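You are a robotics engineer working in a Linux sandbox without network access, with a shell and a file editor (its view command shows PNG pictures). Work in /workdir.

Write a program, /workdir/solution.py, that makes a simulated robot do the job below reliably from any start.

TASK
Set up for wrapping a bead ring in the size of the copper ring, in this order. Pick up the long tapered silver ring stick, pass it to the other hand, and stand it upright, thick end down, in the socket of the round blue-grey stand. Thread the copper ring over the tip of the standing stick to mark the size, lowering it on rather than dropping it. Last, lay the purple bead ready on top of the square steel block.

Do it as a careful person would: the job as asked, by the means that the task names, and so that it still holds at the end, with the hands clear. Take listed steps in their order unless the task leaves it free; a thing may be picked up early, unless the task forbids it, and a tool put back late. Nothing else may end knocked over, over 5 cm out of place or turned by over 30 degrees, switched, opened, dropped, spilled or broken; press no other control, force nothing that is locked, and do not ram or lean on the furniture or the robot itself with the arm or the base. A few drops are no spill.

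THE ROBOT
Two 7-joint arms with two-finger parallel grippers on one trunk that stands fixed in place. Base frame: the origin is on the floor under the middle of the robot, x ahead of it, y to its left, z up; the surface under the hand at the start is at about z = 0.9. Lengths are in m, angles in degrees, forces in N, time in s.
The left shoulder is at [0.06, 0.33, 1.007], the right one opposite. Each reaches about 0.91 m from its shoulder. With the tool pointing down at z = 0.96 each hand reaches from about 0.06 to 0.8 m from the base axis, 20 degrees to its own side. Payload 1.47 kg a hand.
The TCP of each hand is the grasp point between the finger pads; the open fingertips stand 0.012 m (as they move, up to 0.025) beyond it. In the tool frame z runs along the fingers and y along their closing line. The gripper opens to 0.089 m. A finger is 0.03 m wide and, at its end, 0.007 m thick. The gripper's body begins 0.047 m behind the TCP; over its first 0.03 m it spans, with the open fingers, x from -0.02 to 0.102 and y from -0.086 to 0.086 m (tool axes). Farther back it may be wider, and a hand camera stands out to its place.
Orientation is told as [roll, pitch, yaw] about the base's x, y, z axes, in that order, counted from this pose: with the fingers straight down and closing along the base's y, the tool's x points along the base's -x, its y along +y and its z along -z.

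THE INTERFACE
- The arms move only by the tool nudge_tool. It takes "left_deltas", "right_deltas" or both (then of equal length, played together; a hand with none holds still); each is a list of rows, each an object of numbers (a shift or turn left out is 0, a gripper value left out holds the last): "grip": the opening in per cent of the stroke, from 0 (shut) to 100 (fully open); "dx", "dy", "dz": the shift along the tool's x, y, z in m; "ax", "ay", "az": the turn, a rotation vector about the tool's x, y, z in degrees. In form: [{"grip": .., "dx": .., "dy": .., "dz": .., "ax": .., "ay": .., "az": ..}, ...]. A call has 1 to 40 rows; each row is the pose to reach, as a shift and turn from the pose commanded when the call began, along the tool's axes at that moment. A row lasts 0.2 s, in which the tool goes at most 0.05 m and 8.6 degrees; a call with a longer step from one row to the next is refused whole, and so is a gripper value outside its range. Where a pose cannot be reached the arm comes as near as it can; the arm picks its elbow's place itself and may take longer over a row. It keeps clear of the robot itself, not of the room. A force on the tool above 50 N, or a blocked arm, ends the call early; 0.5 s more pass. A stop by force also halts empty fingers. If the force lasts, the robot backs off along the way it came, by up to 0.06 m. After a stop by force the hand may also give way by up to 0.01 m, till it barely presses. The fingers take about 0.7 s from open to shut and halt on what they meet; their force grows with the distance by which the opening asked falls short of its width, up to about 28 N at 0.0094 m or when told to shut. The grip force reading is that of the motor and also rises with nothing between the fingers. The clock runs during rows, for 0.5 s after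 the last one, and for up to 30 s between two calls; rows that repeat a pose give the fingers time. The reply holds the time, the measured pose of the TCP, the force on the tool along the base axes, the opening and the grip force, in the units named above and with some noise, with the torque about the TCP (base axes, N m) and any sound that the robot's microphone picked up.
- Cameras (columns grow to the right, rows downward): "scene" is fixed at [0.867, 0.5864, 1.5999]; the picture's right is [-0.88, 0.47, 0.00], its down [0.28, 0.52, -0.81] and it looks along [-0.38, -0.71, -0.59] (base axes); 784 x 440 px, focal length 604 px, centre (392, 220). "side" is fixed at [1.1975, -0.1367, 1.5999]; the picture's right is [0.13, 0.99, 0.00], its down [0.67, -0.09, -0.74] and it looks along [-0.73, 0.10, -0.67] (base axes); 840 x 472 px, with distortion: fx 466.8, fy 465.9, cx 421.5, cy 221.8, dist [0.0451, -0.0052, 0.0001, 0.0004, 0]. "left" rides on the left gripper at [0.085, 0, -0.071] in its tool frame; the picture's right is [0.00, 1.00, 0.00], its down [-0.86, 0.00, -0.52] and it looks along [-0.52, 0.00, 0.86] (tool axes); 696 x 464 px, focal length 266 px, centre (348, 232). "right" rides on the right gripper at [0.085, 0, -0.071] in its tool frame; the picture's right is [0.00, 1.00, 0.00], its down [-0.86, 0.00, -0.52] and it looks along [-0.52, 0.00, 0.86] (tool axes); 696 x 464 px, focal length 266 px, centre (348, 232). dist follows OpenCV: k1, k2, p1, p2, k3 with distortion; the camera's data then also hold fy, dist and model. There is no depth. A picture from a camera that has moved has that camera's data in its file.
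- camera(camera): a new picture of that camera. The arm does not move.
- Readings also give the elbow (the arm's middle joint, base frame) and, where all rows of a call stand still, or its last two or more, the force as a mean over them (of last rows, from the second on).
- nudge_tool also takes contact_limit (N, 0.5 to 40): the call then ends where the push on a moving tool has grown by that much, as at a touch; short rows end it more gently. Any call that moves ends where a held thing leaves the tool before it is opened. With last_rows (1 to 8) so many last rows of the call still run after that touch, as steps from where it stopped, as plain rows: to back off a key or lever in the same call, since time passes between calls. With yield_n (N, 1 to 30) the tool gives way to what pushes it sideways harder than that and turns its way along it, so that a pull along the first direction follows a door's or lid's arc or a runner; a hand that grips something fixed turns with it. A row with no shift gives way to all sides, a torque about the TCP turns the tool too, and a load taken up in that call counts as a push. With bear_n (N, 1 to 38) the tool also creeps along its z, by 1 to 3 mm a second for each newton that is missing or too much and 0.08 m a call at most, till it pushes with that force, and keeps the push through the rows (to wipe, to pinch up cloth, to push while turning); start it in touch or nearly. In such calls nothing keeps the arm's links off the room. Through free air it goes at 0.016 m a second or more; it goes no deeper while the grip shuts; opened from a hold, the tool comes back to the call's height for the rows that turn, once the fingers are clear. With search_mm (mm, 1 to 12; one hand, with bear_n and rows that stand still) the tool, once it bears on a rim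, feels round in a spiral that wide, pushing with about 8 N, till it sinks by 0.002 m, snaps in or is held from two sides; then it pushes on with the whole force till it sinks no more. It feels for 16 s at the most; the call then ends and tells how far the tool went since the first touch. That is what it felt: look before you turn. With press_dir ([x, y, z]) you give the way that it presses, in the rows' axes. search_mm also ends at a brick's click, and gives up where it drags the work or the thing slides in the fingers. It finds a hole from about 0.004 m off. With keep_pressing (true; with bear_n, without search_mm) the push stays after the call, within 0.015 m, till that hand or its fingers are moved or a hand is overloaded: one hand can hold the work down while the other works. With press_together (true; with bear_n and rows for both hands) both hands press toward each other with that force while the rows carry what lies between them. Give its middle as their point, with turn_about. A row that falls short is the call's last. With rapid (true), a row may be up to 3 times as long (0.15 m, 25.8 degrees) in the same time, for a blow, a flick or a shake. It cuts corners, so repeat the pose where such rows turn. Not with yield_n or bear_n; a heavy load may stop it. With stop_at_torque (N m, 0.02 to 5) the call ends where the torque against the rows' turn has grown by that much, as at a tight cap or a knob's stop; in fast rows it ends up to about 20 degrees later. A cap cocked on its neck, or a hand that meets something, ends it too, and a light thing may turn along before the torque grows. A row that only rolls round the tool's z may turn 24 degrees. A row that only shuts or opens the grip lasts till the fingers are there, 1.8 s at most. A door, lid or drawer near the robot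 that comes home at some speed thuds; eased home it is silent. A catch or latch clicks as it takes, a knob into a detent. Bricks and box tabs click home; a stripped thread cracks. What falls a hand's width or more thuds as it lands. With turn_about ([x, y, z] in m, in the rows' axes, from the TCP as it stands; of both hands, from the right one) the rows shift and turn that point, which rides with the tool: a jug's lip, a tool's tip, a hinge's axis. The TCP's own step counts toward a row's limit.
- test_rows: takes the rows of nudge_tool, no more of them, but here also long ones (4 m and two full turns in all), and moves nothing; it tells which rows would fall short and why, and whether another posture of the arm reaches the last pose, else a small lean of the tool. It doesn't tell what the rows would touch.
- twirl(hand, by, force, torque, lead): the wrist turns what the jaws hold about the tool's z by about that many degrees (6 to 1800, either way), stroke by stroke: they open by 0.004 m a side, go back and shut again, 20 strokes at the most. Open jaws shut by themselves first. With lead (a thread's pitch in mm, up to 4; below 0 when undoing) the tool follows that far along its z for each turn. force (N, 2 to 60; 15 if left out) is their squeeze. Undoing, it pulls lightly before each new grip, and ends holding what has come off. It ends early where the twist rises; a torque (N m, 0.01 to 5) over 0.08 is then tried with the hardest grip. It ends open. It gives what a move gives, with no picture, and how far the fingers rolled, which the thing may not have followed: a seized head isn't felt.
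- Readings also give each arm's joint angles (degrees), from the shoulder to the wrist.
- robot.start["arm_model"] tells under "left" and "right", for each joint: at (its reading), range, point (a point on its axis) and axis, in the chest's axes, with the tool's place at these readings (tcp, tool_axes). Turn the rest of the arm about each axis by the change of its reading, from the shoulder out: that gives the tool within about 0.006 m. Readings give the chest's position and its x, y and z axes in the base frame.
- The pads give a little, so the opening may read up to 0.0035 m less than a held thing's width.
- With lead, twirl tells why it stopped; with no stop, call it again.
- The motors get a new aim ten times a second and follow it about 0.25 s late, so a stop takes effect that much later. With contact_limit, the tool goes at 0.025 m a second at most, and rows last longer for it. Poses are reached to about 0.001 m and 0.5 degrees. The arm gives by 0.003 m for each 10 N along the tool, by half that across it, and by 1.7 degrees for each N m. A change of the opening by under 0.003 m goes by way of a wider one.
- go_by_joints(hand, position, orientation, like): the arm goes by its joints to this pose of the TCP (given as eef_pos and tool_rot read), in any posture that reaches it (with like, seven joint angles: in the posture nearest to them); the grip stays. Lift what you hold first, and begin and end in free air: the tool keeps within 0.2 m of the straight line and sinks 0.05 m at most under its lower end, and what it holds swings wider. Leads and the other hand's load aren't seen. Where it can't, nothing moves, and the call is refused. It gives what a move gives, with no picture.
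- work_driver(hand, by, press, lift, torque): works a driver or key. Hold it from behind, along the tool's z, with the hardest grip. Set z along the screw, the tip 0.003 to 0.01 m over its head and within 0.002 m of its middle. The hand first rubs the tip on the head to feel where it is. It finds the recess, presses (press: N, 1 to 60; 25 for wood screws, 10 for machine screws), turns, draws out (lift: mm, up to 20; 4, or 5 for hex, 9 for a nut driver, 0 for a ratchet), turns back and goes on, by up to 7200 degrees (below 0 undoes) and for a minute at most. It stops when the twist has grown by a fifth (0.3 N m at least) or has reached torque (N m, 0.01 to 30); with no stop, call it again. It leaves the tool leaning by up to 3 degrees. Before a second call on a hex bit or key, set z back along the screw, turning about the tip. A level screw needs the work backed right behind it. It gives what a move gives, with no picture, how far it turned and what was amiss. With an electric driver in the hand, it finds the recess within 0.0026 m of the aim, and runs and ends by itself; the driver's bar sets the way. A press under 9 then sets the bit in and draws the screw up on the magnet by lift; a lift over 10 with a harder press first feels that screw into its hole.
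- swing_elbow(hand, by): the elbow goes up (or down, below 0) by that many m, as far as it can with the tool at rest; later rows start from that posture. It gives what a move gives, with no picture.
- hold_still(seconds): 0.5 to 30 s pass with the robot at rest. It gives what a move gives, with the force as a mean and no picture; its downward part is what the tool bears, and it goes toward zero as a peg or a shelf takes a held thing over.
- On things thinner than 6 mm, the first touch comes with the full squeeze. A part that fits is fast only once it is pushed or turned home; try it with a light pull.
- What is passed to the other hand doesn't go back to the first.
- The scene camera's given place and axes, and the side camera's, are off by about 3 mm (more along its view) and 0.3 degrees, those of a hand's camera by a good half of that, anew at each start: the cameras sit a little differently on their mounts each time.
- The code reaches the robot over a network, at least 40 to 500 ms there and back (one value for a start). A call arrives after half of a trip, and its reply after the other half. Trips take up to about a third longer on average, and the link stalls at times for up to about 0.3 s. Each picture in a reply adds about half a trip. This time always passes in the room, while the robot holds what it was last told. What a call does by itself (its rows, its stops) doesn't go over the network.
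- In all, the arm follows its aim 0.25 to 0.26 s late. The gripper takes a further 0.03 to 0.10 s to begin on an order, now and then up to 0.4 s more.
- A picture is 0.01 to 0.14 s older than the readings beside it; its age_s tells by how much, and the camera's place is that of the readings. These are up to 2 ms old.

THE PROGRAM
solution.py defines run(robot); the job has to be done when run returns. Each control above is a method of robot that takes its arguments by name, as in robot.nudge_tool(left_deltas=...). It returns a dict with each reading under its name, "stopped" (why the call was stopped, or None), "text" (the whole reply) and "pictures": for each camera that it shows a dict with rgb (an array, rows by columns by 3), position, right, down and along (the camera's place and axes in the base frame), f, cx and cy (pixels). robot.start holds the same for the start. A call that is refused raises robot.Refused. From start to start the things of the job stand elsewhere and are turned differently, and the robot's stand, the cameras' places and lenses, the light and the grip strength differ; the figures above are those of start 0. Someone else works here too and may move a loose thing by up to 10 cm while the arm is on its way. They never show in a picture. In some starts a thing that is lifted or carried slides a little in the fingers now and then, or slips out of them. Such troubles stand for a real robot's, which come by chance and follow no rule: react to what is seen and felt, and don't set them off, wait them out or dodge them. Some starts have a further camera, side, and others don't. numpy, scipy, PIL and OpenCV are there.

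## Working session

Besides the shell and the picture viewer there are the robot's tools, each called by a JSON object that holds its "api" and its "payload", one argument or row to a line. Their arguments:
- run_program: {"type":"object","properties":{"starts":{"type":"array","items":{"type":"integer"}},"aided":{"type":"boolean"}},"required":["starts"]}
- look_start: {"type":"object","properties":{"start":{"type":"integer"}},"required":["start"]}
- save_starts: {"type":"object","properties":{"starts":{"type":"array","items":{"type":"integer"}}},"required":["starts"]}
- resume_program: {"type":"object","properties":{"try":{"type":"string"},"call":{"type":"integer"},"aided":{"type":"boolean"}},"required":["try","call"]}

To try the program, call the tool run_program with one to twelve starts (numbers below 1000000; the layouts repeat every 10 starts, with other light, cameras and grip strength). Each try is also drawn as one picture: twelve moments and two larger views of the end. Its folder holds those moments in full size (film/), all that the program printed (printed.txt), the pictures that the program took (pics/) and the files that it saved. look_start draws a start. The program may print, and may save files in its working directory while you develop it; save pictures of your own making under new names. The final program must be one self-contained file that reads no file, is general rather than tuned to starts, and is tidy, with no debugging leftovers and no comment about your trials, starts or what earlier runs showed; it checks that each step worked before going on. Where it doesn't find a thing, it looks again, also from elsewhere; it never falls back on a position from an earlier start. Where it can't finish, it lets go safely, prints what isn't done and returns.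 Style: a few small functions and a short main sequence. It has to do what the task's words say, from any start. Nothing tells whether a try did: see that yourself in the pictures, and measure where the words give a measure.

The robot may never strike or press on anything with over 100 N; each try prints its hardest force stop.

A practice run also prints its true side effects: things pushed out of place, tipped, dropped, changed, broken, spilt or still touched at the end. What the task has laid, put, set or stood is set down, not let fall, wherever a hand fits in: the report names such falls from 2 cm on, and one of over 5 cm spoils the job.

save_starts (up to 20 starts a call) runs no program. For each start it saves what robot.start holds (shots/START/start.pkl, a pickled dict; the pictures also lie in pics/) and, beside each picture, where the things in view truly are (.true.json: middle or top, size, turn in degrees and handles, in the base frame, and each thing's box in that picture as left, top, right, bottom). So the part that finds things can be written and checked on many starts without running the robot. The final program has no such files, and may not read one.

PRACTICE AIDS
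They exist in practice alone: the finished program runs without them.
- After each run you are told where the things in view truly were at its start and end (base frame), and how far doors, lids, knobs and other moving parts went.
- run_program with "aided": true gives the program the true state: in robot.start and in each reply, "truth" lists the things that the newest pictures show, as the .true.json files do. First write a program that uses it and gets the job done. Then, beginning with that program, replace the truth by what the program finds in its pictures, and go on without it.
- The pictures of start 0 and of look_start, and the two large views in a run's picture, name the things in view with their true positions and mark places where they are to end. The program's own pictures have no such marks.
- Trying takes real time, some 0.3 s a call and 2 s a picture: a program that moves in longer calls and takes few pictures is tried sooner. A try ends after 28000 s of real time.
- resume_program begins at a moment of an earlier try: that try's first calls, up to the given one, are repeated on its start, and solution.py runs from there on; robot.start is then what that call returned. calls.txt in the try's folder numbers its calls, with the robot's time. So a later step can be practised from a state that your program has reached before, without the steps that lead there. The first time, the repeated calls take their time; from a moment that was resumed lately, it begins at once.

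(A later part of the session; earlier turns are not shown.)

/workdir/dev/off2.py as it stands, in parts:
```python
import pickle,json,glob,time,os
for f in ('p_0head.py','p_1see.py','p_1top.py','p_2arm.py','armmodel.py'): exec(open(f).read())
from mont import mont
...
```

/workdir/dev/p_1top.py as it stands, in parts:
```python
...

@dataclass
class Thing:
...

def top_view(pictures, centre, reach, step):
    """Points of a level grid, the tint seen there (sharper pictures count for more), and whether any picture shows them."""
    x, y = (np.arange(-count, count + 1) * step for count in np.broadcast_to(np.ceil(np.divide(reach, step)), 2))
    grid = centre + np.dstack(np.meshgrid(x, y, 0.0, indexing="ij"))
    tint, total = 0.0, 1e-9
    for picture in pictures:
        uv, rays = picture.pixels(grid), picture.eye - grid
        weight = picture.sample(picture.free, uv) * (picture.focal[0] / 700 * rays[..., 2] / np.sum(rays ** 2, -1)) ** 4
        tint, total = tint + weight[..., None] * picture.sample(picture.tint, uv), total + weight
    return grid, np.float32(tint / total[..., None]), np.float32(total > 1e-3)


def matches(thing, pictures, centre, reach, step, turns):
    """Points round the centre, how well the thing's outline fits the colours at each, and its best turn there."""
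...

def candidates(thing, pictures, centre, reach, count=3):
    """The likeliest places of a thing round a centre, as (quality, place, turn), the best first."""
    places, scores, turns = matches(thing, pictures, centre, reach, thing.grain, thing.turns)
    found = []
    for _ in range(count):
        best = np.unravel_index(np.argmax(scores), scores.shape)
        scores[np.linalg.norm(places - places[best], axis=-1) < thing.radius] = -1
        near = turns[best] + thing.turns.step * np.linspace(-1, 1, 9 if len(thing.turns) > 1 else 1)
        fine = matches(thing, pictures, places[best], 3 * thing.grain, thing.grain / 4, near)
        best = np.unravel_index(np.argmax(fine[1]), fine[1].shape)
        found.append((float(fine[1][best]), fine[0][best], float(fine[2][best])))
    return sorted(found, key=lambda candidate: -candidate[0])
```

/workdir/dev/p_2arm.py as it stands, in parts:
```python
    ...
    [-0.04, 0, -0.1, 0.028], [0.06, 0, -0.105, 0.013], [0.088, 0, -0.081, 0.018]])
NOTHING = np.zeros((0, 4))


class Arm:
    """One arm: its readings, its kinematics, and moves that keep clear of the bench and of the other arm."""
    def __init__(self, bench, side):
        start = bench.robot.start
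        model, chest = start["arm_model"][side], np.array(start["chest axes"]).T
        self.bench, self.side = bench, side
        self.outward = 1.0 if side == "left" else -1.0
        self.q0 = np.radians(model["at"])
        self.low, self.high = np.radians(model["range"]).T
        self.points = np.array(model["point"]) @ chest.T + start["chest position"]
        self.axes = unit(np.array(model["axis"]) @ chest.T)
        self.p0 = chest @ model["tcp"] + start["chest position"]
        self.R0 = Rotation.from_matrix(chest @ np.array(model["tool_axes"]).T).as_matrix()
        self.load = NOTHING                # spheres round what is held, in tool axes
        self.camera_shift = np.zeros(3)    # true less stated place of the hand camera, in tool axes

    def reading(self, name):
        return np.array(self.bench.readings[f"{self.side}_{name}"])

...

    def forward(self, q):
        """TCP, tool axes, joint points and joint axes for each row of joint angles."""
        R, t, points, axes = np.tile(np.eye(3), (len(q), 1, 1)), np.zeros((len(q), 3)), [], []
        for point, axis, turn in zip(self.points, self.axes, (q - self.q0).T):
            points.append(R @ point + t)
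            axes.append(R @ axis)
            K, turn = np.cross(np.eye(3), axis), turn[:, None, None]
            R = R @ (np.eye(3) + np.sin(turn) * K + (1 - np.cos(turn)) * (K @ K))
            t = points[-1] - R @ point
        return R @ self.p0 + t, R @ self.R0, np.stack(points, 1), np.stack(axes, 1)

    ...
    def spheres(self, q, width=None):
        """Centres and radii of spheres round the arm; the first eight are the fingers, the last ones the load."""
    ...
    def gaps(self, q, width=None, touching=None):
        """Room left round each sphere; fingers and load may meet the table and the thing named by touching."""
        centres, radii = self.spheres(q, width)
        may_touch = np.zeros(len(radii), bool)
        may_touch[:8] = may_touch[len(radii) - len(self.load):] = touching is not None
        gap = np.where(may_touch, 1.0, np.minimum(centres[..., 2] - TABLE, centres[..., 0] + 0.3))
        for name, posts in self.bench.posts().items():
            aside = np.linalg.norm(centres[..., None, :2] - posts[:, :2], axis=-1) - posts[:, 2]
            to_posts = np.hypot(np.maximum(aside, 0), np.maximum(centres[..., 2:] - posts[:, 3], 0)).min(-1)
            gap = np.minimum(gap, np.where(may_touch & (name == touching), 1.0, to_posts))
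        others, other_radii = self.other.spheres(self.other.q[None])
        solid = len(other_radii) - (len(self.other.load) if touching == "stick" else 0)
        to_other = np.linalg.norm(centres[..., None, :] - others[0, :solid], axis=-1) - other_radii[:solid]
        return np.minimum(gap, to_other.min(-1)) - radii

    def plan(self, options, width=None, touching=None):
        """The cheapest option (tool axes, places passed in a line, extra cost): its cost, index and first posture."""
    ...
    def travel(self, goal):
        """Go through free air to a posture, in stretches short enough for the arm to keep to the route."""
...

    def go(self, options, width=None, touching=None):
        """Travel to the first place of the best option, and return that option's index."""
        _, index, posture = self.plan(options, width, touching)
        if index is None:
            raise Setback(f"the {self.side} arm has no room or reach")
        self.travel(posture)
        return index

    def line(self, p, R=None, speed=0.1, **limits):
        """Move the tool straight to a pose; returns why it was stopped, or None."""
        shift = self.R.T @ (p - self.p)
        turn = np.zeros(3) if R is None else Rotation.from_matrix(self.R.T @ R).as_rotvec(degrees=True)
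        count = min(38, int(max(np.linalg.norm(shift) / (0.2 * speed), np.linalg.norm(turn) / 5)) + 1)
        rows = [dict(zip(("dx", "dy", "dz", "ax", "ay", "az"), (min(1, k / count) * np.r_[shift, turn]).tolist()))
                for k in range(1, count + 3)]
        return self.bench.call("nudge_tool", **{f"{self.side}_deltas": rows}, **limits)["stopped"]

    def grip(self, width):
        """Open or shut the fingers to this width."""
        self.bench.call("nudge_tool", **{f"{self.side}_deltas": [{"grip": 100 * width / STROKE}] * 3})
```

View /workdir/dev/a.png

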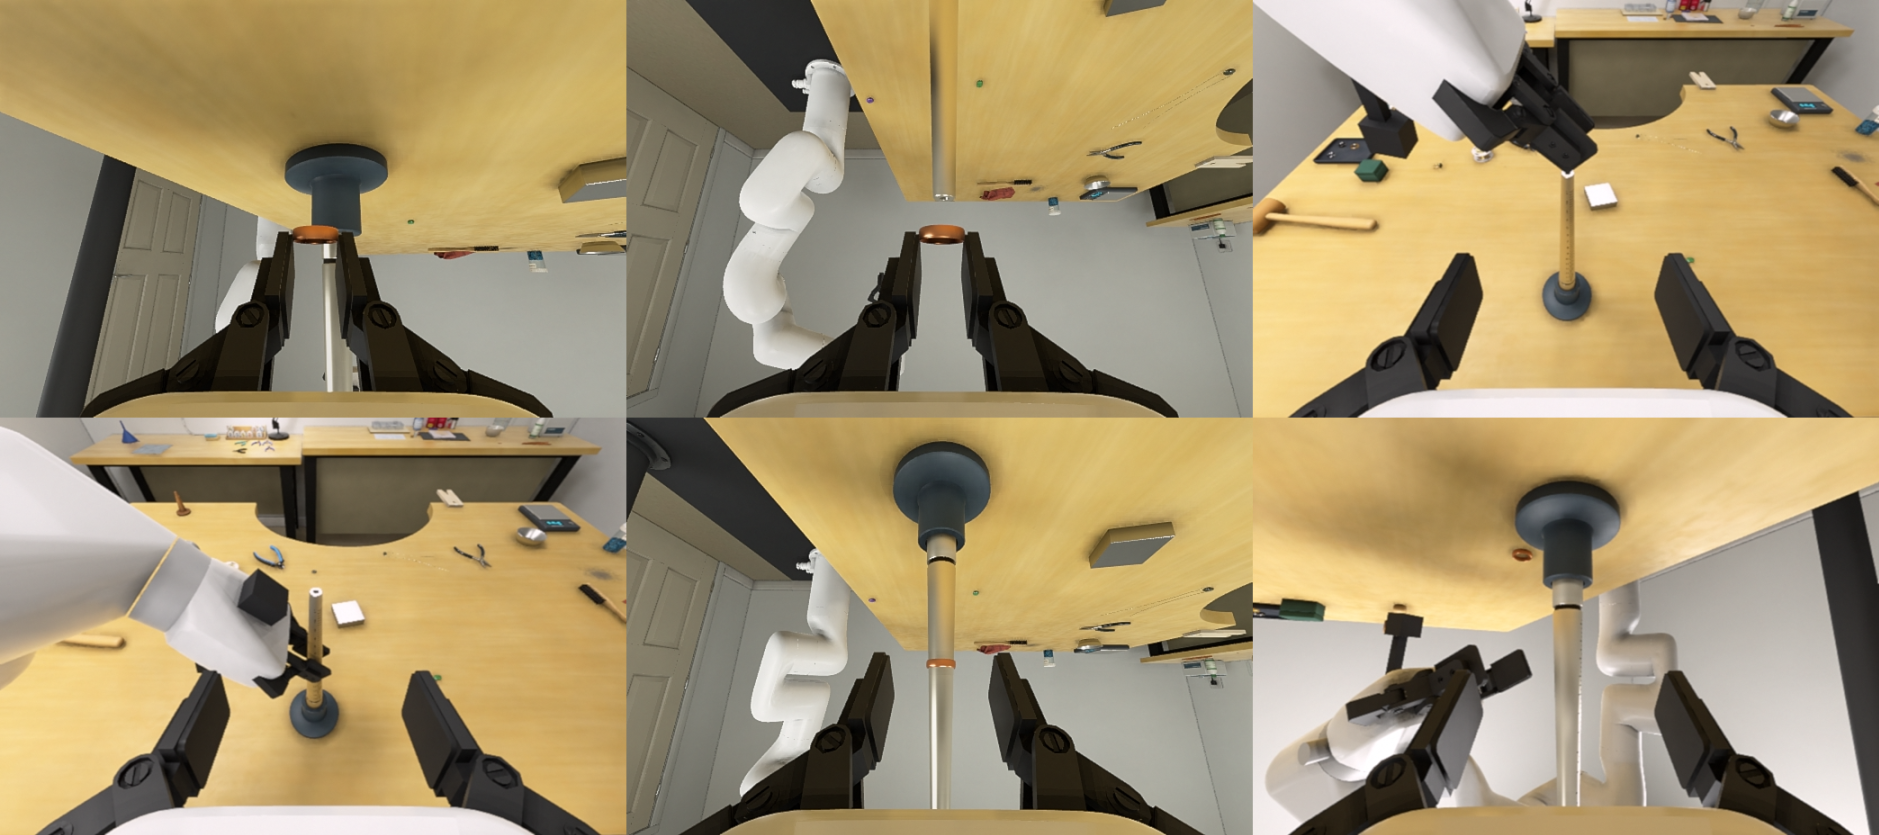

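```bash
cd /workdir/dev; mkdir -p old; cp p_*.py old/; 
cat > p_0head.py <<'E'
"""Stand the ring stick in its socket, thread the copper ring on it and lay the purple bead on the steel block."""
from dataclasses import dataclass
from itertools import product

import cv2
import numpy as np
from scipy.spatial.transform import Rotation

# Sizes in m.  Places along the stick are counted from its thick end, its foot.
TABLE = 0.9
STICK_LENGTH, BAND_AT, THICK_R, TIP_R = 0.29, 0.069, 0.0125, 0.0055
STAND_R, STAND_FOOT, STAND_TOP, TUBE_R, SOCKET_R = 0.045, 0.012, 0.06, 0.02, 0.0135
RING_R, RING_BORE_R, RING_HEIGHT = 0.0115, 0.0098, 0.006
BEAD_LENGTH, BEAD_WIDTH, BEAD_HEIGHT = 0.015, 0.011, 0.006
BLOCK_SIDE, BLOCK_TOP = 0.062, 0.019
STROKE, FINGERTIP, FINGER_HALF_WIDTH = 0.089, 0.025, 0.015
PICK_AT, TAKE_AT = 0.145, 0.085    # where the first and the second hand grip the stick
RING_LEAN = 44                     # at this lean the gripper's body passes beside the stick

# In tool axes: the hand camera's place, its right, down and viewing directions, and straight edges of an open finger.
CAMERA_AT = np.array([0.085, 0.0, -0.071])
CAMERA_AXES = np.array([[0.0, 1.0, 0.0], [-0.8559, 0.0, -0.5171], [-0.5171, 0.0, 0.8559]])
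FINGER_EDGES = np.array([[[0.016, 0.0071, 0.0007], [0.016, 0.0071, 0.0077]],
                         [[0.016, 0.006, 0.0092], [0.016, 0.003, 0.0092]],
                         [[0.01, 0.0, 0.0099], [-0.01, 0.0, 0.0099]],
                         [[-0.014, 0.0, 0.0047], [-0.014, 0.0, -0.0143]]])

UP = np.array([0.0, 0.0, 1.0])
FINGERS_DOWN = np.diag([-1.0, 1.0, -1.0])
WORK_MIDDLE, WORK_REACH = np.array([0.55, 0.0, TABLE]), (0.42, 0.68)    # the part of the table that the hands reach
RNG = np.random.default_rng(0)


class Setback(Exception):
    """A step has not worked and may be tried again."""


def unit(v):
    return v / np.linalg.norm(v, axis=-1, keepdims=True)


def level(azimuth):
    """Level unit vectors at these azimuths (degrees)."""
    a = np.radians(azimuth)
    return np.stack([np.cos(a), np.sin(a), np.zeros_like(a)], -1)


def azimuth_of(v):
    return np.degrees(np.arctan2(v[1], v[0]))


def tool_axes(azimuth, lean):
    """Tool axes with the fingers leaning toward azimuth and the camera under them; lean < 0 leans them the other way."""
    return Rotation.from_euler("yz", [-lean, azimuth], degrees=True).as_matrix() @ FINGERS_DOWN


def stick_radius(s):
    return np.interp(s, [BAND_AT, STICK_LENGTH], [THICK_R, TIP_R])


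E
cat > p_1see.py <<'E'
# ---------------------------------------------------------------- pictures

class Picture:
    """A picture with its camera, for looking up what is seen at points of the base frame."""

    def __init__(self, data, robot_spheres):
        self.rgb = cv2.GaussianBlur(data["rgb"].astype(np.float32), (0, 0), 0.6)
        self.eye = np.array(data["position"], float)
        self.axes = unit(np.array([data["right"], data["down"], data["along"]], float))
        self.focal = np.array([data["f"], data.get("fy", data["f"])])
        self.centre = np.array([data["cx"], data["cy"]]) - 0.5
        self.k1, self.k2 = data.get("dist", (0.0, 0.0))[:2]
        self.free = self.not_hidden_by(*robot_spheres)
        red, green, blue = np.moveaxis(np.log(self.rgb + 12), -1, 0)
        tint = np.dstack([green, red - green, blue - green])
        wooden = (self.free > 0) & (red > green - 0.05) & (green > blue + 0.2)
        self.tint = tint - np.median(tint[wooden] if wooden.any() else tint[0], 0)    # lighter, redder, bluer than the table

    def not_hidden_by(self, centres, radii):
        """An image that is 0 where these spheres or a gripper's rim may be in view, and 1 elsewhere."""
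        height, width = self.rgb.shape[:2]
        xy = (np.dstack(np.meshgrid(np.arange(1.5, width, 4), np.arange(1.5, height, 4))) - self.centre) / self.focal
        rays = unit(np.dstack([xy, np.ones(xy.shape[:2])])) @ self.axes
        squares = np.sum((centres - self.eye) ** 2, 1) - radii ** 2
        hidden = np.any(rays @ (centres - self.eye)[squares > 0].T > np.sqrt(squares[squares > 0]), -1) | (xy[..., 1] > 0.71)
        return cv2.resize(cv2.erode(np.float32(~hidden), None), (width, height), interpolation=cv2.INTER_NEAREST)

    def pixels(self, points):
        seen = (points - self.eye) @ self.axes.T
        xy = seen[..., :2] / np.maximum(seen[..., 2:], 1e-3)
        r2 = np.minimum(np.sum(xy ** 2, -1, keepdims=True), 4.0)
        return xy * (1 + self.k1 * r2 + self.k2 * r2 ** 2) * self.focal + self.centre

    def sample(self, image, uv):
        """The image's values at these pixels; beyond its border they are 0."""
        flat = np.clip(uv, -9, 9999).reshape(-1, uv.shape[-2], 2).astype(np.float32)
        return cv2.remap(image, flat, None, cv2.INTER_LINEAR).reshape(uv.shape[:-1] + image.shape[2:])

    def across(self, image, curves, offsets):
        """The image's values at these offsets in pixels to the right of the curves (..., points, 3)."""
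        uv = self.pixels(curves)
        normal = unit(np.gradient(uv, axis=-2) + 1e-9)[..., ::-1] * [-1, 1]
        inside = np.all((uv > 3) & (uv < np.array(image.shape[1::-1]) - 4), -1)
        inside = inside[..., None] if image.ndim == 3 else inside
        return [self.sample(image, uv + offset * normal) * inside for offset in offsets]


def search(score, guess, spread, rounds=14, count=300):
    """The values that score best near a guess, and their score; score(rows, reach) blurs over reach pixels."""
    mean, cover = np.array(guess, float), np.diag(np.square(spread))
    for reach in np.linspace(2.5, 1.0, rounds):
        rows = RNG.multivariate_normal(mean, cover, count)
        best = rows[np.argsort(score(rows, reach))[-count // 8:]]
        mean, cover = best.mean(0), 0.75 * np.cov(best.T) + 0.25 * cover
    return mean, float(score(mean[None], 1.0)[0])


def circle(centres, radius, angles, u=level(0.0), v=level(90.0)):
    """Points at these angles (radians) on circles in the planes of u and v."""
    angles = angles[..., None]
    return centres[..., None, :] + radius * (np.cos(angles) * u[..., None, :] + np.sin(angles) * v[..., None, :])


def camera_shift(picture, R, width):
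    """How far a hand camera sits from its stated place, in tool axes, judged by where its open fingers appear."""
    edges = FINGER_EDGES + [0, width / 2, 0]
    edges = np.concatenate([edges, edges[:, ::-1] * [1, -1, 1]])
    curves = picture.eye + (np.linspace(edges[:, 0], edges[:, 1], 8, axis=1) - CAMERA_AT) @ R.T
    grey = picture.rgb.mean(-1)

    def score(shifts, reach):
        inside, outside = picture.across(grey, curves - (shifts @ R.T)[:, None, None], (-reach, reach))
        return np.mean(outside - inside, (1, 2))

    return search(score, np.zeros(3), [0.002] * 3)[0]


def fit_stand(picture, guess, spread):
    """The middle of the stand's foot on the table, from the outline of its foot and of its socket."""
    grey = np.sqrt(picture.rgb[..., :2].mean(-1))
    toward = np.radians(azimuth_of(picture.eye - guess))
    half = np.linspace(-1.35, 1.35, 24)

    def score(rows, reach):
        foot = np.c_[rows, np.full(len(rows), TABLE)]
        curves = np.stack([circle(foot, STAND_R, toward + half),
                           circle(foot + STAND_FOOT * UP, STAND_R, toward + np.pi + half),
                           circle(foot + STAND_TOP * UP, SOCKET_R, toward + half),
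                           circle(foot + STAND_TOP * UP, SOCKET_R, toward + np.pi + half)], 1)
        inside, outside = picture.across(grey, curves, (-reach, reach))
        return np.mean(np.tanh((outside - inside) / [[3.0], [3.0], [1.5], [1.5]]), (1, 2))

    place, quality = search(score, guess[:2], [spread] * 2)
    return np.r_[place, TABLE], quality


def facing(picture, origin, axis):
    """Unit vectors across each axis, toward the camera and to the side, and the camera's distance from the axis."""
    toward = picture.eye - origin
    toward -= axis * np.sum(toward * axis, -1, keepdims=True)
    return unit(toward), np.cross(axis, unit(toward)), np.linalg.norm(toward, axis=-1)


def stick_score(picture, foot, axis, reach):
    """How well sticks with these feet and axes fit a picture: their sides, their ends and their black band."""
    u, v, distance = facing(picture, foot, axis)
    rim = lambda s, angles: circle(foot + s * axis, stick_radius(s), angles, u, v)
    front = np.linspace(-1.25, 1.25, 12)

    def outline(curves):
        inner, outer, beyond = picture.across(picture.rgb, curves, (-reach, reach, 3 * reach))
        step = lambda a, b: np.linalg.norm((a - b).reshape(len(foot), -1, 4, 3).mean(2), axis=-1)
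        edge = step(inner, outer)
        return np.mean((edge - 0.7 * step(outer, beyond)) / (edge + 12), 1)

    s = np.linspace(0.002, STICK_LENGTH - 0.002, 64)[:, None]
    lean = THICK_R / distance[:, None, None]
    middle = foot[:, None] + s * axis[:, None] + stick_radius(s) * lean * u[:, None]
    aside = stick_radius(s) * np.sqrt(1 - np.minimum(lean, 0.9) ** 2) * v[:, None]
    sides = outline(np.stack([middle + aside, (middle - aside)[:, ::-1]], 1))
    below, band, above = (picture.sample(picture.rgb, picture.pixels(rim(BAND_AT + d, front))).mean(-1)
                          for d in (-0.0045, 0, 0.0045))
    dark = np.mean((np.minimum(below, above) - band) / (np.minimum(below, above) + band + 30), 1)
    return 2 * sides + 0.7 * outline(rim(0.0, front)) + 0.3 * outline(rim(STICK_LENGTH, -front)) + dark


def ring_score(picture, centre, axis, reach):
    """How much redder a picture is inside the outlines of rings with these centres and axes than outside."""
    axis = axis * np.sign(np.sum((picture.eye - centre) * axis, -1, keepdims=True))
    u, v, _ = facing(picture, centre, axis)
    half, rise = np.linspace(-1.5, 1.5, 16), 0.4 * RING_HEIGHT * axis
    near, far = circle(centre - rise, RING_R, half, u, v), circle(centre + rise, RING_R, np.pi + half, u, v)
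    curves = np.stack([near, np.linspace(near[:, -1], far[:, 0], 16, axis=1),
                       far, np.linspace(far[:, -1], near[:, 0], 16, axis=1)], 1)
    inside, outside = np.clip(picture.across(picture.tint[..., 1].copy(), curves, (-reach, reach)), 0, 0.5)
    return np.mean(inside - outside, 2) @ [1.4, 0.6, 1.4, 0.6]


def fit_pose(match, pictures, origin, axis, pivot, spread):
    """The origin, axis and quality that match best near a guess.

    spread holds five vectors: how far the point at pivot on the axis may be off (along the axis first), and the axis.
    """
    spread = np.array(spread)

    def poses(rows):
        axes = unit(axis + rows[:, 3:] @ spread[3:])
        return origin + pivot * (axis - axes) + rows[:, :3] @ spread[:3], axes

    def score(rows, reach):
        return np.mean([match(picture, *poses(rows), reach) for picture in pictures], 0) - 0.003 * np.sum(rows ** 2, 1)

    def attempt():
        rows = search(score, np.zeros(5), np.ones(5), 10)[0] + np.linspace(-4, 4, 81)[:, None] * np.eye(5)[0]
        return search(score, rows[np.argmax(score(rows, 1.5))], [0.15, 0.4, 0.4, 0.4, 0.4], 12)

    best, quality = max((attempt() for _ in range(3)), key=lambda found: found[1])
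    (origin,), (axis,) = poses(best[None])
    return origin, axis, quality


E
python3 - <<'E'
s=open('p_1top.py').read()
a=s.index('@dataclass'); b=s.index('def top_view')
s=s[:a]+'''@dataclass(frozen=True)
class Thing:
    """How a thing looks from above."""
    name: str
    outline: object    # distance from its edge (below 0 inside) at places u, v along and across it
    colour: object     # how like the thing a spot is that is so much lighter, redder and bluer than the table
    radius: float      # of a circle round it
    height: float      # at which the outline is seen
    grain: float       # its finest detail
    turns: range       # the ways it may lie, in degrees
    least: float       # the poorest match that counts


STICK = Thing("ring stick",
              lambda u, v: np.maximum(np.abs(v) - 0.75 * stick_radius(u + STICK_LENGTH / 2), np.abs(u) - STICK_LENGTH / 2),
              lambda light, red, blue: np.minimum(blue / 0.4, 1),
              radius=STICK_LENGTH / 2, height=THICK_R, grain=0.004, turns=range(0, 360, 3), least=0.66)
STAND = Thing("stand",
              lambda u, v: np.hypot(u, v) - STAND_R,
              lambda light, red, blue: np.clip(np.min([blue / 0.6, -red / 0.25, -light / 0.4], 0), 0, 1),
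              radius=STAND_R, height=STAND_FOOT, grain=0.004, turns=range(1), least=0.72)
RING = Thing("copper ring",
             lambda u, v: np.abs(np.hypot(u, v) - RING_R + 0.001) - 0.002,
             lambda light, red, blue: np.clip(red / 0.2, -0.15, 2),
             radius=RING_R, height=RING_HEIGHT / 2, grain=0.0015, turns=range(1), least=0.48)
BEAD = Thing("purple bead",
             lambda u, v: (np.hypot(u / BEAD_LENGTH, v / BEAD_WIDTH) - 0.5) * BEAD_WIDTH,
             lambda light, red, blue: np.clip((blue + np.minimum(red, 0.15) - 0.5) / 0.5, 0, 1),
             radius=BEAD_LENGTH / 2, height=BEAD_HEIGHT / 2, grain=0.002, turns=range(0, 180, 30), least=0.55)
BLOCK = Thing("steel block",
              lambda u, v: np.maximum(np.abs(u), np.abs(v)) - BLOCK_SIDE / 2,
              lambda light, red, blue: np.clip(np.minimum(blue / 0.4, 3 + red / 0.12), 0, 1),
              radius=0.71 * BLOCK_SIDE, height=BLOCK_TOP, grain=0.003, turns=range(0, 90, 10), least=0.78)


'''+s[b:]
a=s.index('def candidates')
s=s[:a]+'''def best_match(thing, pictures, centre, reach):
    """The quality, place and turn of the best match for a thing within reach of a centre."""
    places, scores, turns = matches(thing, pictures, centre, reach, thing.grain, thing.turns)
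    found = []
    for _ in range(3):
        best = np.unravel_index(np.argmax(scores), scores.shape)
        scores[np.linalg.norm(places - places[best], axis=-1) < thing.radius + 0.01] = -1
        near = turns[best] + thing.turns.step * np.linspace(-1, 1, 9 if len(thing.turns) > 1 else 1)
        fine_places, fine_scores, fine_turns = matches(thing, pictures, places[best], 3 * thing.grain, thing.grain / 4, near)
        best = np.unravel_index(np.argmax(fine_scores), fine_scores.shape)
        found.append((fine_scores[best], fine_places[best], fine_turns[best]))
    return max(found, key=lambda match: match[0])


def clutter_posts(pictures, known):
    """Posts (x, y, radius, top) on whatever else lies on the table; a thing is taken to be as high as it is wide."""
    step = 0.003
    grid, tint, _ = top_view(pictures, WORK_MIDDLE + 0.008 * UP, WORK_REACH, step)
    light, red, blue = np.moveaxis(tint, -1, 0)
    foreign = np.uint8((light < -0.7) | (np.abs(red) > 0.22) | (blue > 0.4))
    _, labels, stats, _ = cv2.connectedComponentsWithStats(foreign)
    foreign[stats[labels, cv2.CC_STAT_AREA] * step ** 2 > 0.03] = 0    # the floor beyond the table
    for x, y, radius, _ in known:
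        foreign[np.hypot(grid[..., 0] - x, grid[..., 1] - y) < radius + 0.012] = 0
    width = cv2.dilate(2 * step * cv2.distanceTransform(foreign, cv2.DIST_L2, 3), np.ones((11, 11))) * foreign
    width = cv2.dilate(width, np.ones((3, 3)))[::4, ::4]
    taken = width > 2.5 * step
    return np.c_[grid[::4, ::4, :2][taken], np.full(taken.sum(), step), TABLE + np.minimum(width[taken], 0.07)]


'''
open('p_1top.py','w').write(s)

s=open('p_2arm.py').read()
s=s.replace('''        self.load = NOTHING                # spheres round what is held, in tool axes
''','''        self.held = None                   # the thing in the fingers
        self.held_pose = None              # its origin and its axis, in tool axes
''')
s=s.replace('''    def forward(self, q):''','''    @property
    def load(self):
        """Spheres round what is held, in tool axes."""
        if self.held is not STICK:
            return np.zeros((0, 4))
        s = np.linspace(0.01, STICK_LENGTH - 0.005, 14)
        return np.c_[self.held_pose[0] + s[:, None] * self.held_pose[1], stick_radius(s) + 0.002]

    def hold(self, thing, origin, axis):
        self.held, self.held_pose = thing, (self.R.T @ (origin - self.p), self.R.T @ axis)

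    def carried(self):
        """The held thing's origin and axis in the base frame."""
        return self.p + self.R @ self.held_pose[0], self.R @ self.held_pose[1]

    def upright_at(self, place, turn=0.0):
        """The tool's place and axes that set the held thing upright at a place, turned on by so many degrees."""
        righted = Rotation.from_euler("z", turn, degrees=True) * Rotation.align_vectors([UP], [self.carried()[1]])[0]
        R = righted.as_matrix() @ self.R
        return place - R @ self.held_pose[0], R

    def forward(self, q):''')
s=s.replace('NOTHING = np.zeros((0, 4))\n','')
s=s.replace('''for name, posts in self.bench.posts().items():''','''for thing, posts in self.bench.posts.items():''').replace('(name == touching)','(thing is touching)').replace('touching == "stick"','touching is STICK').replace('the thing named by touching','the thing given as touching')
s=s.replace('0)).min(-1)\n            gap','0)).min(-1, initial=1)\n            gap')
a=s.index('    def go(self')
s=s[:a]+'''    def go(self, options, width=None, touching=None):
        """Travel to the first place of the best option."""
        _, index, posture = self.plan(options, width, touching)
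        if index is None:
            raise Setback(f"the {self.side} arm has no room or reach")
        self.travel(posture)
        return options[index]

    def nudge(self, rows, **limits):
        return self.bench.call("nudge_tool", **{f"{self.side}_deltas": rows}, **limits)["stopped"]

    def line(self, p, R=None, speed=0.1, **limits):
        """Move the tool straight to a pose; returns why it was stopped, or None."""
        shift = self.R.T @ (p - self.p)
        turn = np.zeros(3) if R is None else Rotation.from_matrix(self.R.T @ R).as_rotvec(degrees=True)
        count = min(38, int(max(np.linalg.norm(shift) / (0.2 * speed), np.linalg.norm(turn) / 5)) + 1)
        steps = np.minimum(1, np.arange(1, count + 3) / count)[:, None] * np.r_[shift, turn]
        return self.nudge([dict(zip(("dx", "dy", "dz", "ax", "ay", "az"), step.tolist())) for step in steps], **limits)

    def lower(self, p, force=2.0, beyond=0.005):
        """Go down toward p, slowly at the end, until something is touched; returns how far short of p that was."""
        if not self.line(p + 0.008 * UP, contact_limit=force + 1):
            self.line(p - beyond * UP, speed=0.007, contact_limit=force)
        return self.p[2] - p[2]

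    def press_down(self, force, **limits):
        self.nudge([{}] * 10, bear_n=force, press_dir=(self.R.T @ -UP).tolist(), **limits)

    def grip(self, width):
        """Open or shut the fingers to this width."""
        self.nudge([{"grip": 100 * width / STROKE}] * 3)

    def let_go(self, width, away):
        """Open the fingers and draw them away from what they held."""
        self.held = None
        self.grip(width)
        self.line(self.p + away)

    def backward(self):
        """The level direction from the fingertips toward the wrist."""
        return -unit(self.R[:, 2] * [1, 1, 0])

    def park(self):
        place = np.array([0.2, 0.62 * self.outward, TABLE + 0.35])
        if np.linalg.norm(self.p - place) > 0.01:
            self.go([(tool_axes(azimuth, 0), [place], 0) for azimuth in range(0, 360, 30)])

    def watch(self, point, distance, azimuths=range(0, 360, 30), slants=(0, 15)):
        """Take a picture of a point from a distance, looking toward one of the azimuths, slanted from straight down."""
        options = []
        for azimuth, slant in product(azimuths, slants):
            eye = point - distance * (level(azimuth) * np.sin(np.radians(slant)) - UP * np.cos(np.radians(slant)))
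            options += [(R, [eye - R @ CAMERA_AT], 0)
                        for R in (tool_axes(azimuth, slant - 20), tool_axes(azimuth + 180, -slant - 20))]
        self.go(options)
        return self.look()

    def look(self):
        return self.bench.look(self.side)


'''
open('p_2arm.py','w').write(s)
E
cat > p_3bench.py <<'E'
# ---------------------------------------------------------------- the bench

class Bench:
    """The robot, and what it knows of the things before it."""

    def __init__(self, robot):
        self.robot, self.readings = robot, dict(robot.start)
        self.arms = [Arm(self, "left"), Arm(self, "right")]
        self.places = {}        # thing: (middle of its underside, turn)
        self.posts = {}         # thing, or None for all others: rows of x, y, radius, top
        self.receiver = None    # the arm to which the stick was passed
        self.stood = False      # whether the stick stands in the socket
        self.pictures = []
        for arm in self.arms:
            arm.camera_shift = camera_shift(self.picture(arm.side), arm.R, arm.width)

    def call(self, name, **arguments):
        """Work a control, and notice what has left the fingers."""
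        try:
            reply = getattr(self.robot, name)(**arguments)
        except self.robot.Refused as refusal:
            raise Setback(f"a move was refused: {refusal}") from None
        self.readings.update(reply)
        for arm in self.arms:
            if arm.held and arm.width < 0.003:
                lost, arm.held = arm.held, None
                raise Setback(f"the {lost.name} slipped out of the fingers")
        return reply

    def picture(self, camera):
        """A camera's newest picture; a hand camera is placed by its arm's reading."""
        data = self.readings["pictures"][camera]
        for arm in self.arms:
            if arm.side == camera:
                right, down, along = CAMERA_AXES @ arm.R.T
                data = dict(data, position=arm.p + arm.R @ (CAMERA_AT + arm.camera_shift), right=right, down=down, along=along)
        centres, radii = zip(*(arm.spheres(arm.q[None]) for arm in self.arms))
        return Picture(data, (np.hstack(centres)[0], np.hstack(radii)))

    def look(self, camera):
        self.call("camera", camera=camera)
        return self.picture(camera)

    def holder(self, thing):
        return next((arm for arm in self.arms if arm.held is thing), None)

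    def note(self, thing, place, turn=0.0):
        """Remember where a thing is, and keep the arms clear of it."""
        self.places[thing] = place, turn
        if thing is STICK:
            s = np.linspace(0, STICK_LENGTH, 25)
            points = place + (s[:, None] - STICK_LENGTH / 2) * level(turn)
            self.posts[thing] = np.c_[points[:, :2], stick_radius(s), TABLE + 2 * stick_radius(s)]
            return
        tiers = {STAND: [(STAND_R, STAND_FOOT), (TUBE_R, STAND_TOP)], BLOCK: [(BLOCK.radius, BLOCK_TOP)]}
        posts = lambda tiers: np.array([[*place[:2], radius, place[2] + top] for radius, top in tiers])
        self.posts[thing] = posts(tiers.get(thing, [(thing.radius, 2 * thing.height)]))
        if thing is STAND and self.stood:
            self.posts[STICK] = posts([(THICK_R, STICK_LENGTH / 2), (TIP_R + 0.004, STAND_FOOT + STICK_LENGTH)])

    def forget(self, thing):
        self.places.pop(thing, None)
        self.posts.pop(thing, None)

    def spot(self, thing, pictures, centre=WORK_MIDDLE, reach=WORK_REACH):
        """Look for a thing in these pictures, and note its place if they show it."""
        quality, place, turn = best_match(thing, pictures, centre, reach)
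        if quality >= thing.least:
            self.note(thing, place, turn)
        return quality >= thing.least

    def survey(self, things):
        """Find these things anew from above; while one is missing, look again from other places."""
        self.park()
        for attempt in range(3):
            pictures = [self.look(camera) for camera in self.robot.start["pictures"] if camera not in ("left", "right")]
            for x, y in ((0.68, 0.24), (0.33, 0.27 + 0.1 * attempt)):
                for arm in [arm for arm in self.arms if not arm.held]:
                    point = np.array([x, y * arm.outward, TABLE]) + 0.03 * attempt * level(RNG.uniform(0, 360))
                    pictures.append(arm.watch(point, 0.38, (0, 90, 270) if x > 0.5 or attempt else (0,), (0, 10)))
            things = [thing for thing in things if not self.spot(thing, pictures)]
            if not things:
                self.posts[None] = clutter_posts(pictures, np.vstack([p for thing, p in self.posts.items() if thing]))
                return
        raise Setback(f"the {things[0].name} is nowhere to be seen")

    def check(self, thing, arm):
        """Look for a thing where it was, first from where the hand is, then from above; returns how far it has moved."""
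        before = self.places[thing][0]
        if not self.spot(thing, [arm.look()], before, 0.12):
            if not self.spot(thing, [arm.watch(before, 0.3)], before, 0.15):
                raise Setback(f"the {thing.name} is no longer where it was")
        return np.linalg.norm(self.places[thing][0] - before)

    def park(self):
        for arm in self.arms:
            if not arm.held:
                arm.park()

    def best_arm(self, cost):
        """The arm for which a job costs least."""
        self.park()
        costs = [cost(arm) for arm in self.arms]
        if np.isinf(min(costs)):
            raise Setback("neither arm has room or reach")
        return self.arms[np.argmin(costs)]


E
cat > p_4job.py <<'E'
# ---------------------------------------------------------------- picking up

OPENING = {STICK: 0.05, RING: 0.04, BEAD: 0.032}
GRIP_WIDTH = {STICK: (0.017, 0.026), RING: (0.0195, 0.0245), BEAD: (0.007, 0.016)}


def grasps(thing, place, turn):
    """Options for gripping a thing that lies on the table, with the lowest corner of the fingertips on the table."""
    if thing is STICK:
        place = place + (PICK_AT - STICK_LENGTH / 2) * level(turn)
        ways = [(turn, -lean, lean / 40) for lean in range(15, 45, 5)] + [(turn, 0, 2), (turn, 15, 4)]
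    elif thing is RING:
        ways = [(azimuth, RING_LEAN, 0) for azimuth in range(0, 360, 10)]
    else:
        ways = [(turn + by, 0, (0, 6, 3, 6)[by // 45 % 4]) for by in range(0, 360, 45)]
    options = []
    for azimuth, lean, cost in ways:
        R = tool_axes(azimuth, lean)
        p = place - R @ [FINGER_HALF_WIDTH * np.sign(lean), 0, FINGERTIP]
        options.append((R, [p + 0.06 * UP, p], cost))
    return options


def grasp_cost(arm, thing):
    return arm.plan(grasps(thing, *arm.bench.places[thing]), OPENING[thing], thing)[0]


def hover(arm, thing, options, width=None):
    """Go to the start of an option for the thing's place until a look confirms that place; returns the option."""
    bench = arm.bench
    for _ in range(4):
        R, (start, _), _ = arm.go(options(*bench.places[thing]), width, thing)
        moved = bench.check(thing, arm)
        option = max(options(*bench.places[thing]), key=lambda option: np.trace(option[0].T @ R))
        if moved < 0.02 and np.linalg.norm(option[1][0] - arm.p) < 0.025 and np.trace(option[0].T @ arm.R) > 2.8:
            return option
    raise Setback(f"the {thing.name} does not stay in one place")


def pick(arm, thing):
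    """Pick a thing up from the table."""
    bench = arm.bench
    arm.grip(OPENING[thing])
    R, (above, down), _ = hover(arm, thing, lambda place, turn: grasps(thing, place, turn), OPENING[thing])
    arm.line(above, R)
    short = arm.lower(down)
    if short > 0.004:
        arm.line(above)
        raise Setback(f"the fingers met something above the {thing.name}")
    arm.line(arm.p + 0.0007 * UP)
    arm.grip(0)
    if not GRIP_WIDTH[thing][0] < arm.width < GRIP_WIDTH[thing][1]:
        arm.let_go(OPENING[thing], 0.06 * UP)
        raise Setback(f"the fingers missed the {thing.name}")
    place, turn = bench.places[thing]
    place = place - R[:, 1] * ((place - arm.p) @ R[:, 1])
    if thing is STICK:
        slope = (THICK_R - TIP_R) / (STICK_LENGTH - BAND_AT)
        arm.hold(thing, place - STICK_LENGTH / 2 * level(turn) + (THICK_R + slope * BAND_AT) * UP, unit(level(turn) - slope * UP))
    else:
        arm.hold(thing, place + thing.height * UP, UP)
    bench.forget(thing)
    arm.line(arm.p + 0.06 * UP)


def carrying(arm, places):
    """Options that take the held thing, upright and turned any way, through these places."""
    poses = [[arm.upright_at(place, turn) for place in places] for turn in range(0, 360, 15)]
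    return [(way[0][1], [p for p, _ in way], 0) for way in poses]


def reach_cost(arm, place, heights):
    """What it costs an arm to bring its leaning fingers to these heights over a place."""
    options = [(tool_axes(azimuth, 50), [place + height * UP for height in heights], 0) for azimuth in range(0, 360, 15)]
    return arm.plan(options, 0.025, STAND)[0]


# ---------------------------------------------------------------- the stick

def measure_stick(arm, pictures, doubt=1.0):
    """Find how the stick sits in an arm's fingers."""
    foot, axis = arm.carried()
    closing = arm.R[:, 1]
    across = np.cross(closing, axis)
    spread = doubt * np.array([0.008 * axis, 0.002 * across, 0.001 * closing, 0.05 * across, 0.01 * closing])
    foot, axis, quality = fit_pose(stick_score, pictures, foot, axis, (arm.p - foot) @ axis, spread)
    if quality < 0.5:
        raise Setback("the stick cannot be made out in the fingers")
    arm.hold(STICK, foot, axis)


def pass_stick(giver):
    """Hold the stick upright and let the other hand take it lower down."""
    taker = giver.other
    taker.grip(0.06)
    options = [option for x, y in product((0.42, 0.5, 0.58), (-0.12, 0, 0.12))
               for option in carrying(giver, [np.array([x, y, TABLE + 0.08])])
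               if 35 < -giver.outward * azimuth_of(option[0][:, 2]) < 70]
    giver.go(options)

    def takes():
        foot, axis = giver.carried()
        options = []
        for apart, lean in product((80, 90, 100, 115, 130), (50, 55, 60)):
            azimuth = azimuth_of(giver.R[:, 2]) + giver.outward * apart
            R = tool_axes(azimuth, lean)
            p = foot + TAKE_AT * axis - 0.005 * R[:, 2]
            options.append((R, [p - 0.08 * level(azimuth), p], abs(apart - 90) / 20))
        return options

    R, _, _ = taker.go(takes(), touching=STICK)
    measure_stick(giver, [taker.look(), giver.look()], 1.5)
    giver.line(*giver.upright_at(giver.carried()[0] * [1, 1, 0] + (TABLE + 0.08) * UP))
    R, (before, at), _ = max(takes(), key=lambda option: np.trace(option[0].T @ R))
    taker.line(before, R)
    if taker.line(at, contact_limit=4):
        taker.line(before)
        raise Setback("the second hand bumped into the stick")
    taker.grip(0)
    if not GRIP_WIDTH[STICK][0] < taker.width < GRIP_WIDTH[STICK][1]:
        taker.let_go(0.06, before - at)
        raise Setback("the second hand missed the stick")
    taker.hold(STICK, *giver.carried())
    taker.held_pose = taker.held_pose[0] * [1, 0, 1], unit(taker.held_pose[1] * [1, 0, 1])
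    giver.bench.receiver = taker
    giver.let_go(0.06, 0.08 * giver.backward())


def watch_from_side(arm, point, distance, aparts, slants):
    """A picture from the other hand, which looks at a point from so many degrees round from this one."""
    heading = azimuth_of(arm.R[:, 2])
    return arm.other.watch(point, distance, [heading + side * apart for side in (-1, 1) for apart in aparts], slants)


def insert_stick(arm):
    """Line the held stick up with the socket and lower it in."""
    bench = arm.bench
    arm.other.park()
    stand = bench.places[STAND][0]
    arm.go(carrying(arm, [stand + height * UP for height in (STAND_TOP + 0.03, STAND_FOOT)]), touching=STAND)
    side = watch_from_side(arm, stand + STAND_TOP * UP, 0.2, (70, 90, 110), (50, 60, 70))
    stand, quality = fit_stand(side, stand, 0.002)
    if quality < 0.45:
        raise Setback("the stand is no longer where it was")
    bench.note(STAND, stand)
    measure_stick(arm, [side, arm.look()])
    arm.line(*arm.upright_at(stand + (STAND_TOP + 0.008) * UP), contact_limit=4)
    measure_stick(arm, [arm.other.look(), arm.look()], 0.5)
    arm.line(*arm.upright_at(stand + (STAND_TOP + 0.004) * UP), contact_limit=4)
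    home = arm.upright_at(stand + STAND_FOOT * UP)[0]
    if arm.lower(home, 3) > 0.004:
        arm.press_down(6, search_mm=6)
    if arm.p[2] - home[2] > 0.005:
        arm.line(home + 0.075 * UP)
        raise Setback("the stick did not go into the socket")
    bench.stood = True
    bench.note(STAND, arm.carried()[0] * [1, 1, 0] + TABLE * UP)
    arm.let_go(0.06, 0.07 * arm.backward())


def check_standing(bench, pictures):
    """Make sure that the stick stands in the stand, and note where."""
    spread = [0.001 * UP, 0.0015 * level(0), 0.0015 * level(90), 0.004 * level(0), 0.004 * level(90)]
    foot, _, quality = fit_pose(stick_score, pictures, bench.places[STAND][0] + STAND_FOOT * UP, UP, 0.1, spread)
    if quality < 0.4:
        raise Setback("the stick is not seen standing")


def stand_stick(bench):
    arm = bench.holder(STICK)
    if not arm:
        stand_cost = lambda arm: reach_cost(arm, bench.places[STAND][0], (0.175, 0.1))
        arm = bench.receiver or bench.best_arm(lambda arm: grasp_cost(arm, STICK) + stand_cost(arm.other))
        pick(arm, STICK)
    if arm is not bench.receiver:
        pass_stick(arm)
    insert_stick(bench.receiver)
    check_standing(bench, [arm.look() for arm in bench.arms])


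# ---------------------------------------------------------------- the ring and the bead

def thread_ring(bench):
    tip = STAND_FOOT + STICK_LENGTH
    seat = STAND_FOOT + np.interp(RING_BORE_R, [TIP_R, THICK_R], [STICK_LENGTH, BAND_AT])
    arm = bench.holder(RING)
    if not arm:
        arm = bench.best_arm(lambda arm: grasp_cost(arm, RING) + reach_cost(arm, bench.places[STAND][0] + 0.06 * level(-90 * -arm.outward), (tip + 0.05, seat)))
        pick(arm, RING)
    stand = bench.places[STAND][0]
    arm.go(carrying(arm, [stand + height * UP for height in (tip + 0.03, tip - 0.06, seat)]), touching=STICK)
    pictures = [watch_from_side(arm, stand + tip * UP, 0.17, (120, 135, 150), (65, 75, 85)), arm.look()]
    centre, axis = arm.carried()
    closing = arm.R[:, 1]
    across = np.cross(closing, axis)
    spread = [0.0015 * axis, 0.002 * across, 0.0005 * closing, 0.1 * across, 0.01 * closing]
    centre, axis, quality = fit_pose(ring_score, pictures, centre, axis, 0, spread)
    arm.hold(RING, centre, axis)
    check_standing(bench, pictures)
    arm.line(*arm.upright_at(stand + (tip + 0.01) * UP))
    home = arm.upright_at(stand + seat * UP)[0]
    short = arm.lower(home, beyond=0.015)
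    if not -0.013 < short < 0.015:
        arm.line(home + (tip + 0.03 - seat) * UP)
        raise Setback("the ring did not go down the stick")
    arm.let_go(0.05, 0.07 * arm.backward())
    arm.look()


def lay_bead(bench):
    arm = bench.holder(BEAD)
    if not arm:
        arm = bench.best_arm(lambda arm: grasp_cost(arm, BEAD) + reach_cost(arm, bench.places[BLOCK][0], (0.15,)))
        pick(arm, BEAD)
    on_top = BLOCK_TOP + BEAD.height
    R, (above, down), _ = hover(arm, BLOCK, lambda place, _: carrying(arm, [place + (on_top + h) * UP for h in (0.06, 0)]))
    arm.line(above, R)
    if abs(arm.lower(down, beyond=0.008)) > 0.006:
        arm.line(above)
        raise Setback("the bead did not come down on the block")
    arm.let_go(0.03, 0.06 * UP)
    if not bench.spot(BEAD, [arm.look()], bench.places[BLOCK][0] + BLOCK_TOP * UP, BLOCK_SIDE / 2):
        raise Setback("the bead is not seen on the block")


# ---------------------------------------------------------------- the job

def run(robot):
    bench = Bench(robot)
    bench.survey([STICK, STAND, RING, BEAD, BLOCK])
    stand_stick(bench)
    thread_ring(bench)
    lay_bead(bench)
    bench.park()
E
cat > t_debug.py <<'E'


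# ================= debugging wrapper (dev only)
import pickle, time, sys, traceback, contextlib
np.set_printoptions(precision=4,suppress=True,linewidth=170)
_S=dict(n=0,truth={})
def _tr(name):
    t=_S['truth'].get(name); return t and (t['centre'],t['yaw'],t['tilt'])
_call=Bench.call
def _dcall(self,name,**kw):
    _S['b']=self
    real=self.robot
    class Spy:
        Refused=real.Refused; start=real.start
        def __getattr__(s,k):
            def f(**kw):
                r=getattr(real,k)(**kw); _S['n']+=1
                for t in r.get('truth',[]):
                    if 'centre' in t: _S['truth'][t['name']]=t
                if k=='camera': print(f"  {_S['n']} camera",kw['camera'])
                for side in ('left','right'):
                    if side+'_deltas' in kw or kw.get('hand')==side:
                        print(f"  {_S['n']} {k[:5]} {side[0]} t{r['time']}",r[side+'_eef_pos'],r[side+'_tool_rot'],'F',r.get(side+'_mean force',r[side+'_force']),'w',r[side+'_gripper_width'],'q',np.round(r[side+'_joint angles']).astype(int),(r['stopped'] or '')[:110], [l[:100] for l in r['text'].split('\n') if l and not l.startswith(('stopped','left_','right_','chest','time','left joints','right joints'))] or '')
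                return r
            return f
    self.robot=Spy()
    try: return _call(self,name,**kw)
    finally: self.robot=real
Bench.call=_dcall
_pic=Bench.picture
def _dpic(self,camera):
    p=_pic(self,camera); p.tag=f"s{_S['n']:03d}_{camera}.pkl"
    sp=[arm.spheres(arm.q[None]) for arm in self.arms]
    d=dict(self.readings['pictures'][camera],position=p.eye,right=p.axes[0],down=p.axes[1],along=p.axes[2])
    pickle.dump((d,(np.vstack([c[0] for c,r in sp]),np.hstack([r for c,r in sp]))),open(p.tag,'wb')); return p
Bench.picture=_dpic
def _rec(kind,**d): _S.setdefault('rec',[]).append(dict(d,kind=kind,n=_S['n'],truth=dict(_S['truth']))); pickle.dump(_S['rec'],open('rec.pkl','wb'))
_fit=fit_pose
def fit_pose(match,pictures,origin,axis,pivot,spread):
    out=_fit(match,pictures,origin,axis,pivot,spread)
    _rec('fit',match=match.__name__,who=sys._getframe(1).f_code.co_name,pics=[p.tag for p in pictures],origin=origin,axis=axis,pivot=pivot,spread=np.array(spread),out=out)
    print('FIT',sys._getframe(1).f_code.co_name,'q %.2f'%out[2],'origin',out[0],'d',((out[0]-origin)*1e3).round(1),'axis',out[1].round(3),'was',axis.round(3),'mid',out[0]+.145*out[1] if match is stick_score else '',_tr('ring stick' if match is stick_score else 'copper ring') or ''); return out
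_fs=fit_stand
def fit_stand(picture,guess,spread):
    out=_fs(picture,guess,spread); _rec('stand',pics=[picture.tag],guess=guess,out=out); print('STAND q %.2f'%out[1],out[0],_tr('ring stick stand') or ''); return out
_bm=best_match
def best_match(thing,pictures,centre,reach):
    out=_bm(thing,pictures,centre,reach); _rec('match',thing=thing.name,pics=[p.tag for p in pictures],centre=centre,reach=reach,out=out); print('MATCH',thing.name,'q %.2f'%out[0],out[1],out[2],len(pictures)); return out
_plan=Arm.plan
def _dplan(self,*a,**k):
    t=time.process_time(); out=_plan(self,*a,**k); print('  plan',self.side,sys._getframe(1).f_code.co_name,sys._getframe(2).f_code.co_name,'cost %.1f'%out[0],'%.1fs'%(time.process_time()-t)); return out
Arm.plan=_dplan
def _sb(self,msg): Exception.__init__(self,msg); print('SETBACK',msg); _S.setdefault('sb',[]).append(f"{_S['n']}:{msg}")
Setback.__init__=_sb
_run=run
def run(robot):
    with contextlib.redirect_stdout(open('log.txt','w',buffering=1)):
        try: _run(robot)
        except Exception: traceback.print_exc(file=sys.stdout); _S.setdefault('sb',[]).append('CRASH')
    print(_S.get('sb','ok'))
E
cat > build.sh <<'E'
#!/bin/sh
cd /workdir/dev
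if [ "$1" = final ]; then cat p_0head.py p_1see.py p_1top.py p_2arm.py p_3bench.py p_4job.py > ../solution.py
else cat p_0head.py p_1see.py p_1top.py p_2arm.py p_3bench.py p_4job.py t_debug.py > ../solution.py; fi
python3 -c "exec(open('../solution.py').read())"; wc -l ../solution.py
E
chmod +x build.sh; ./build.sh
```

```text
959 ../solution.py
```

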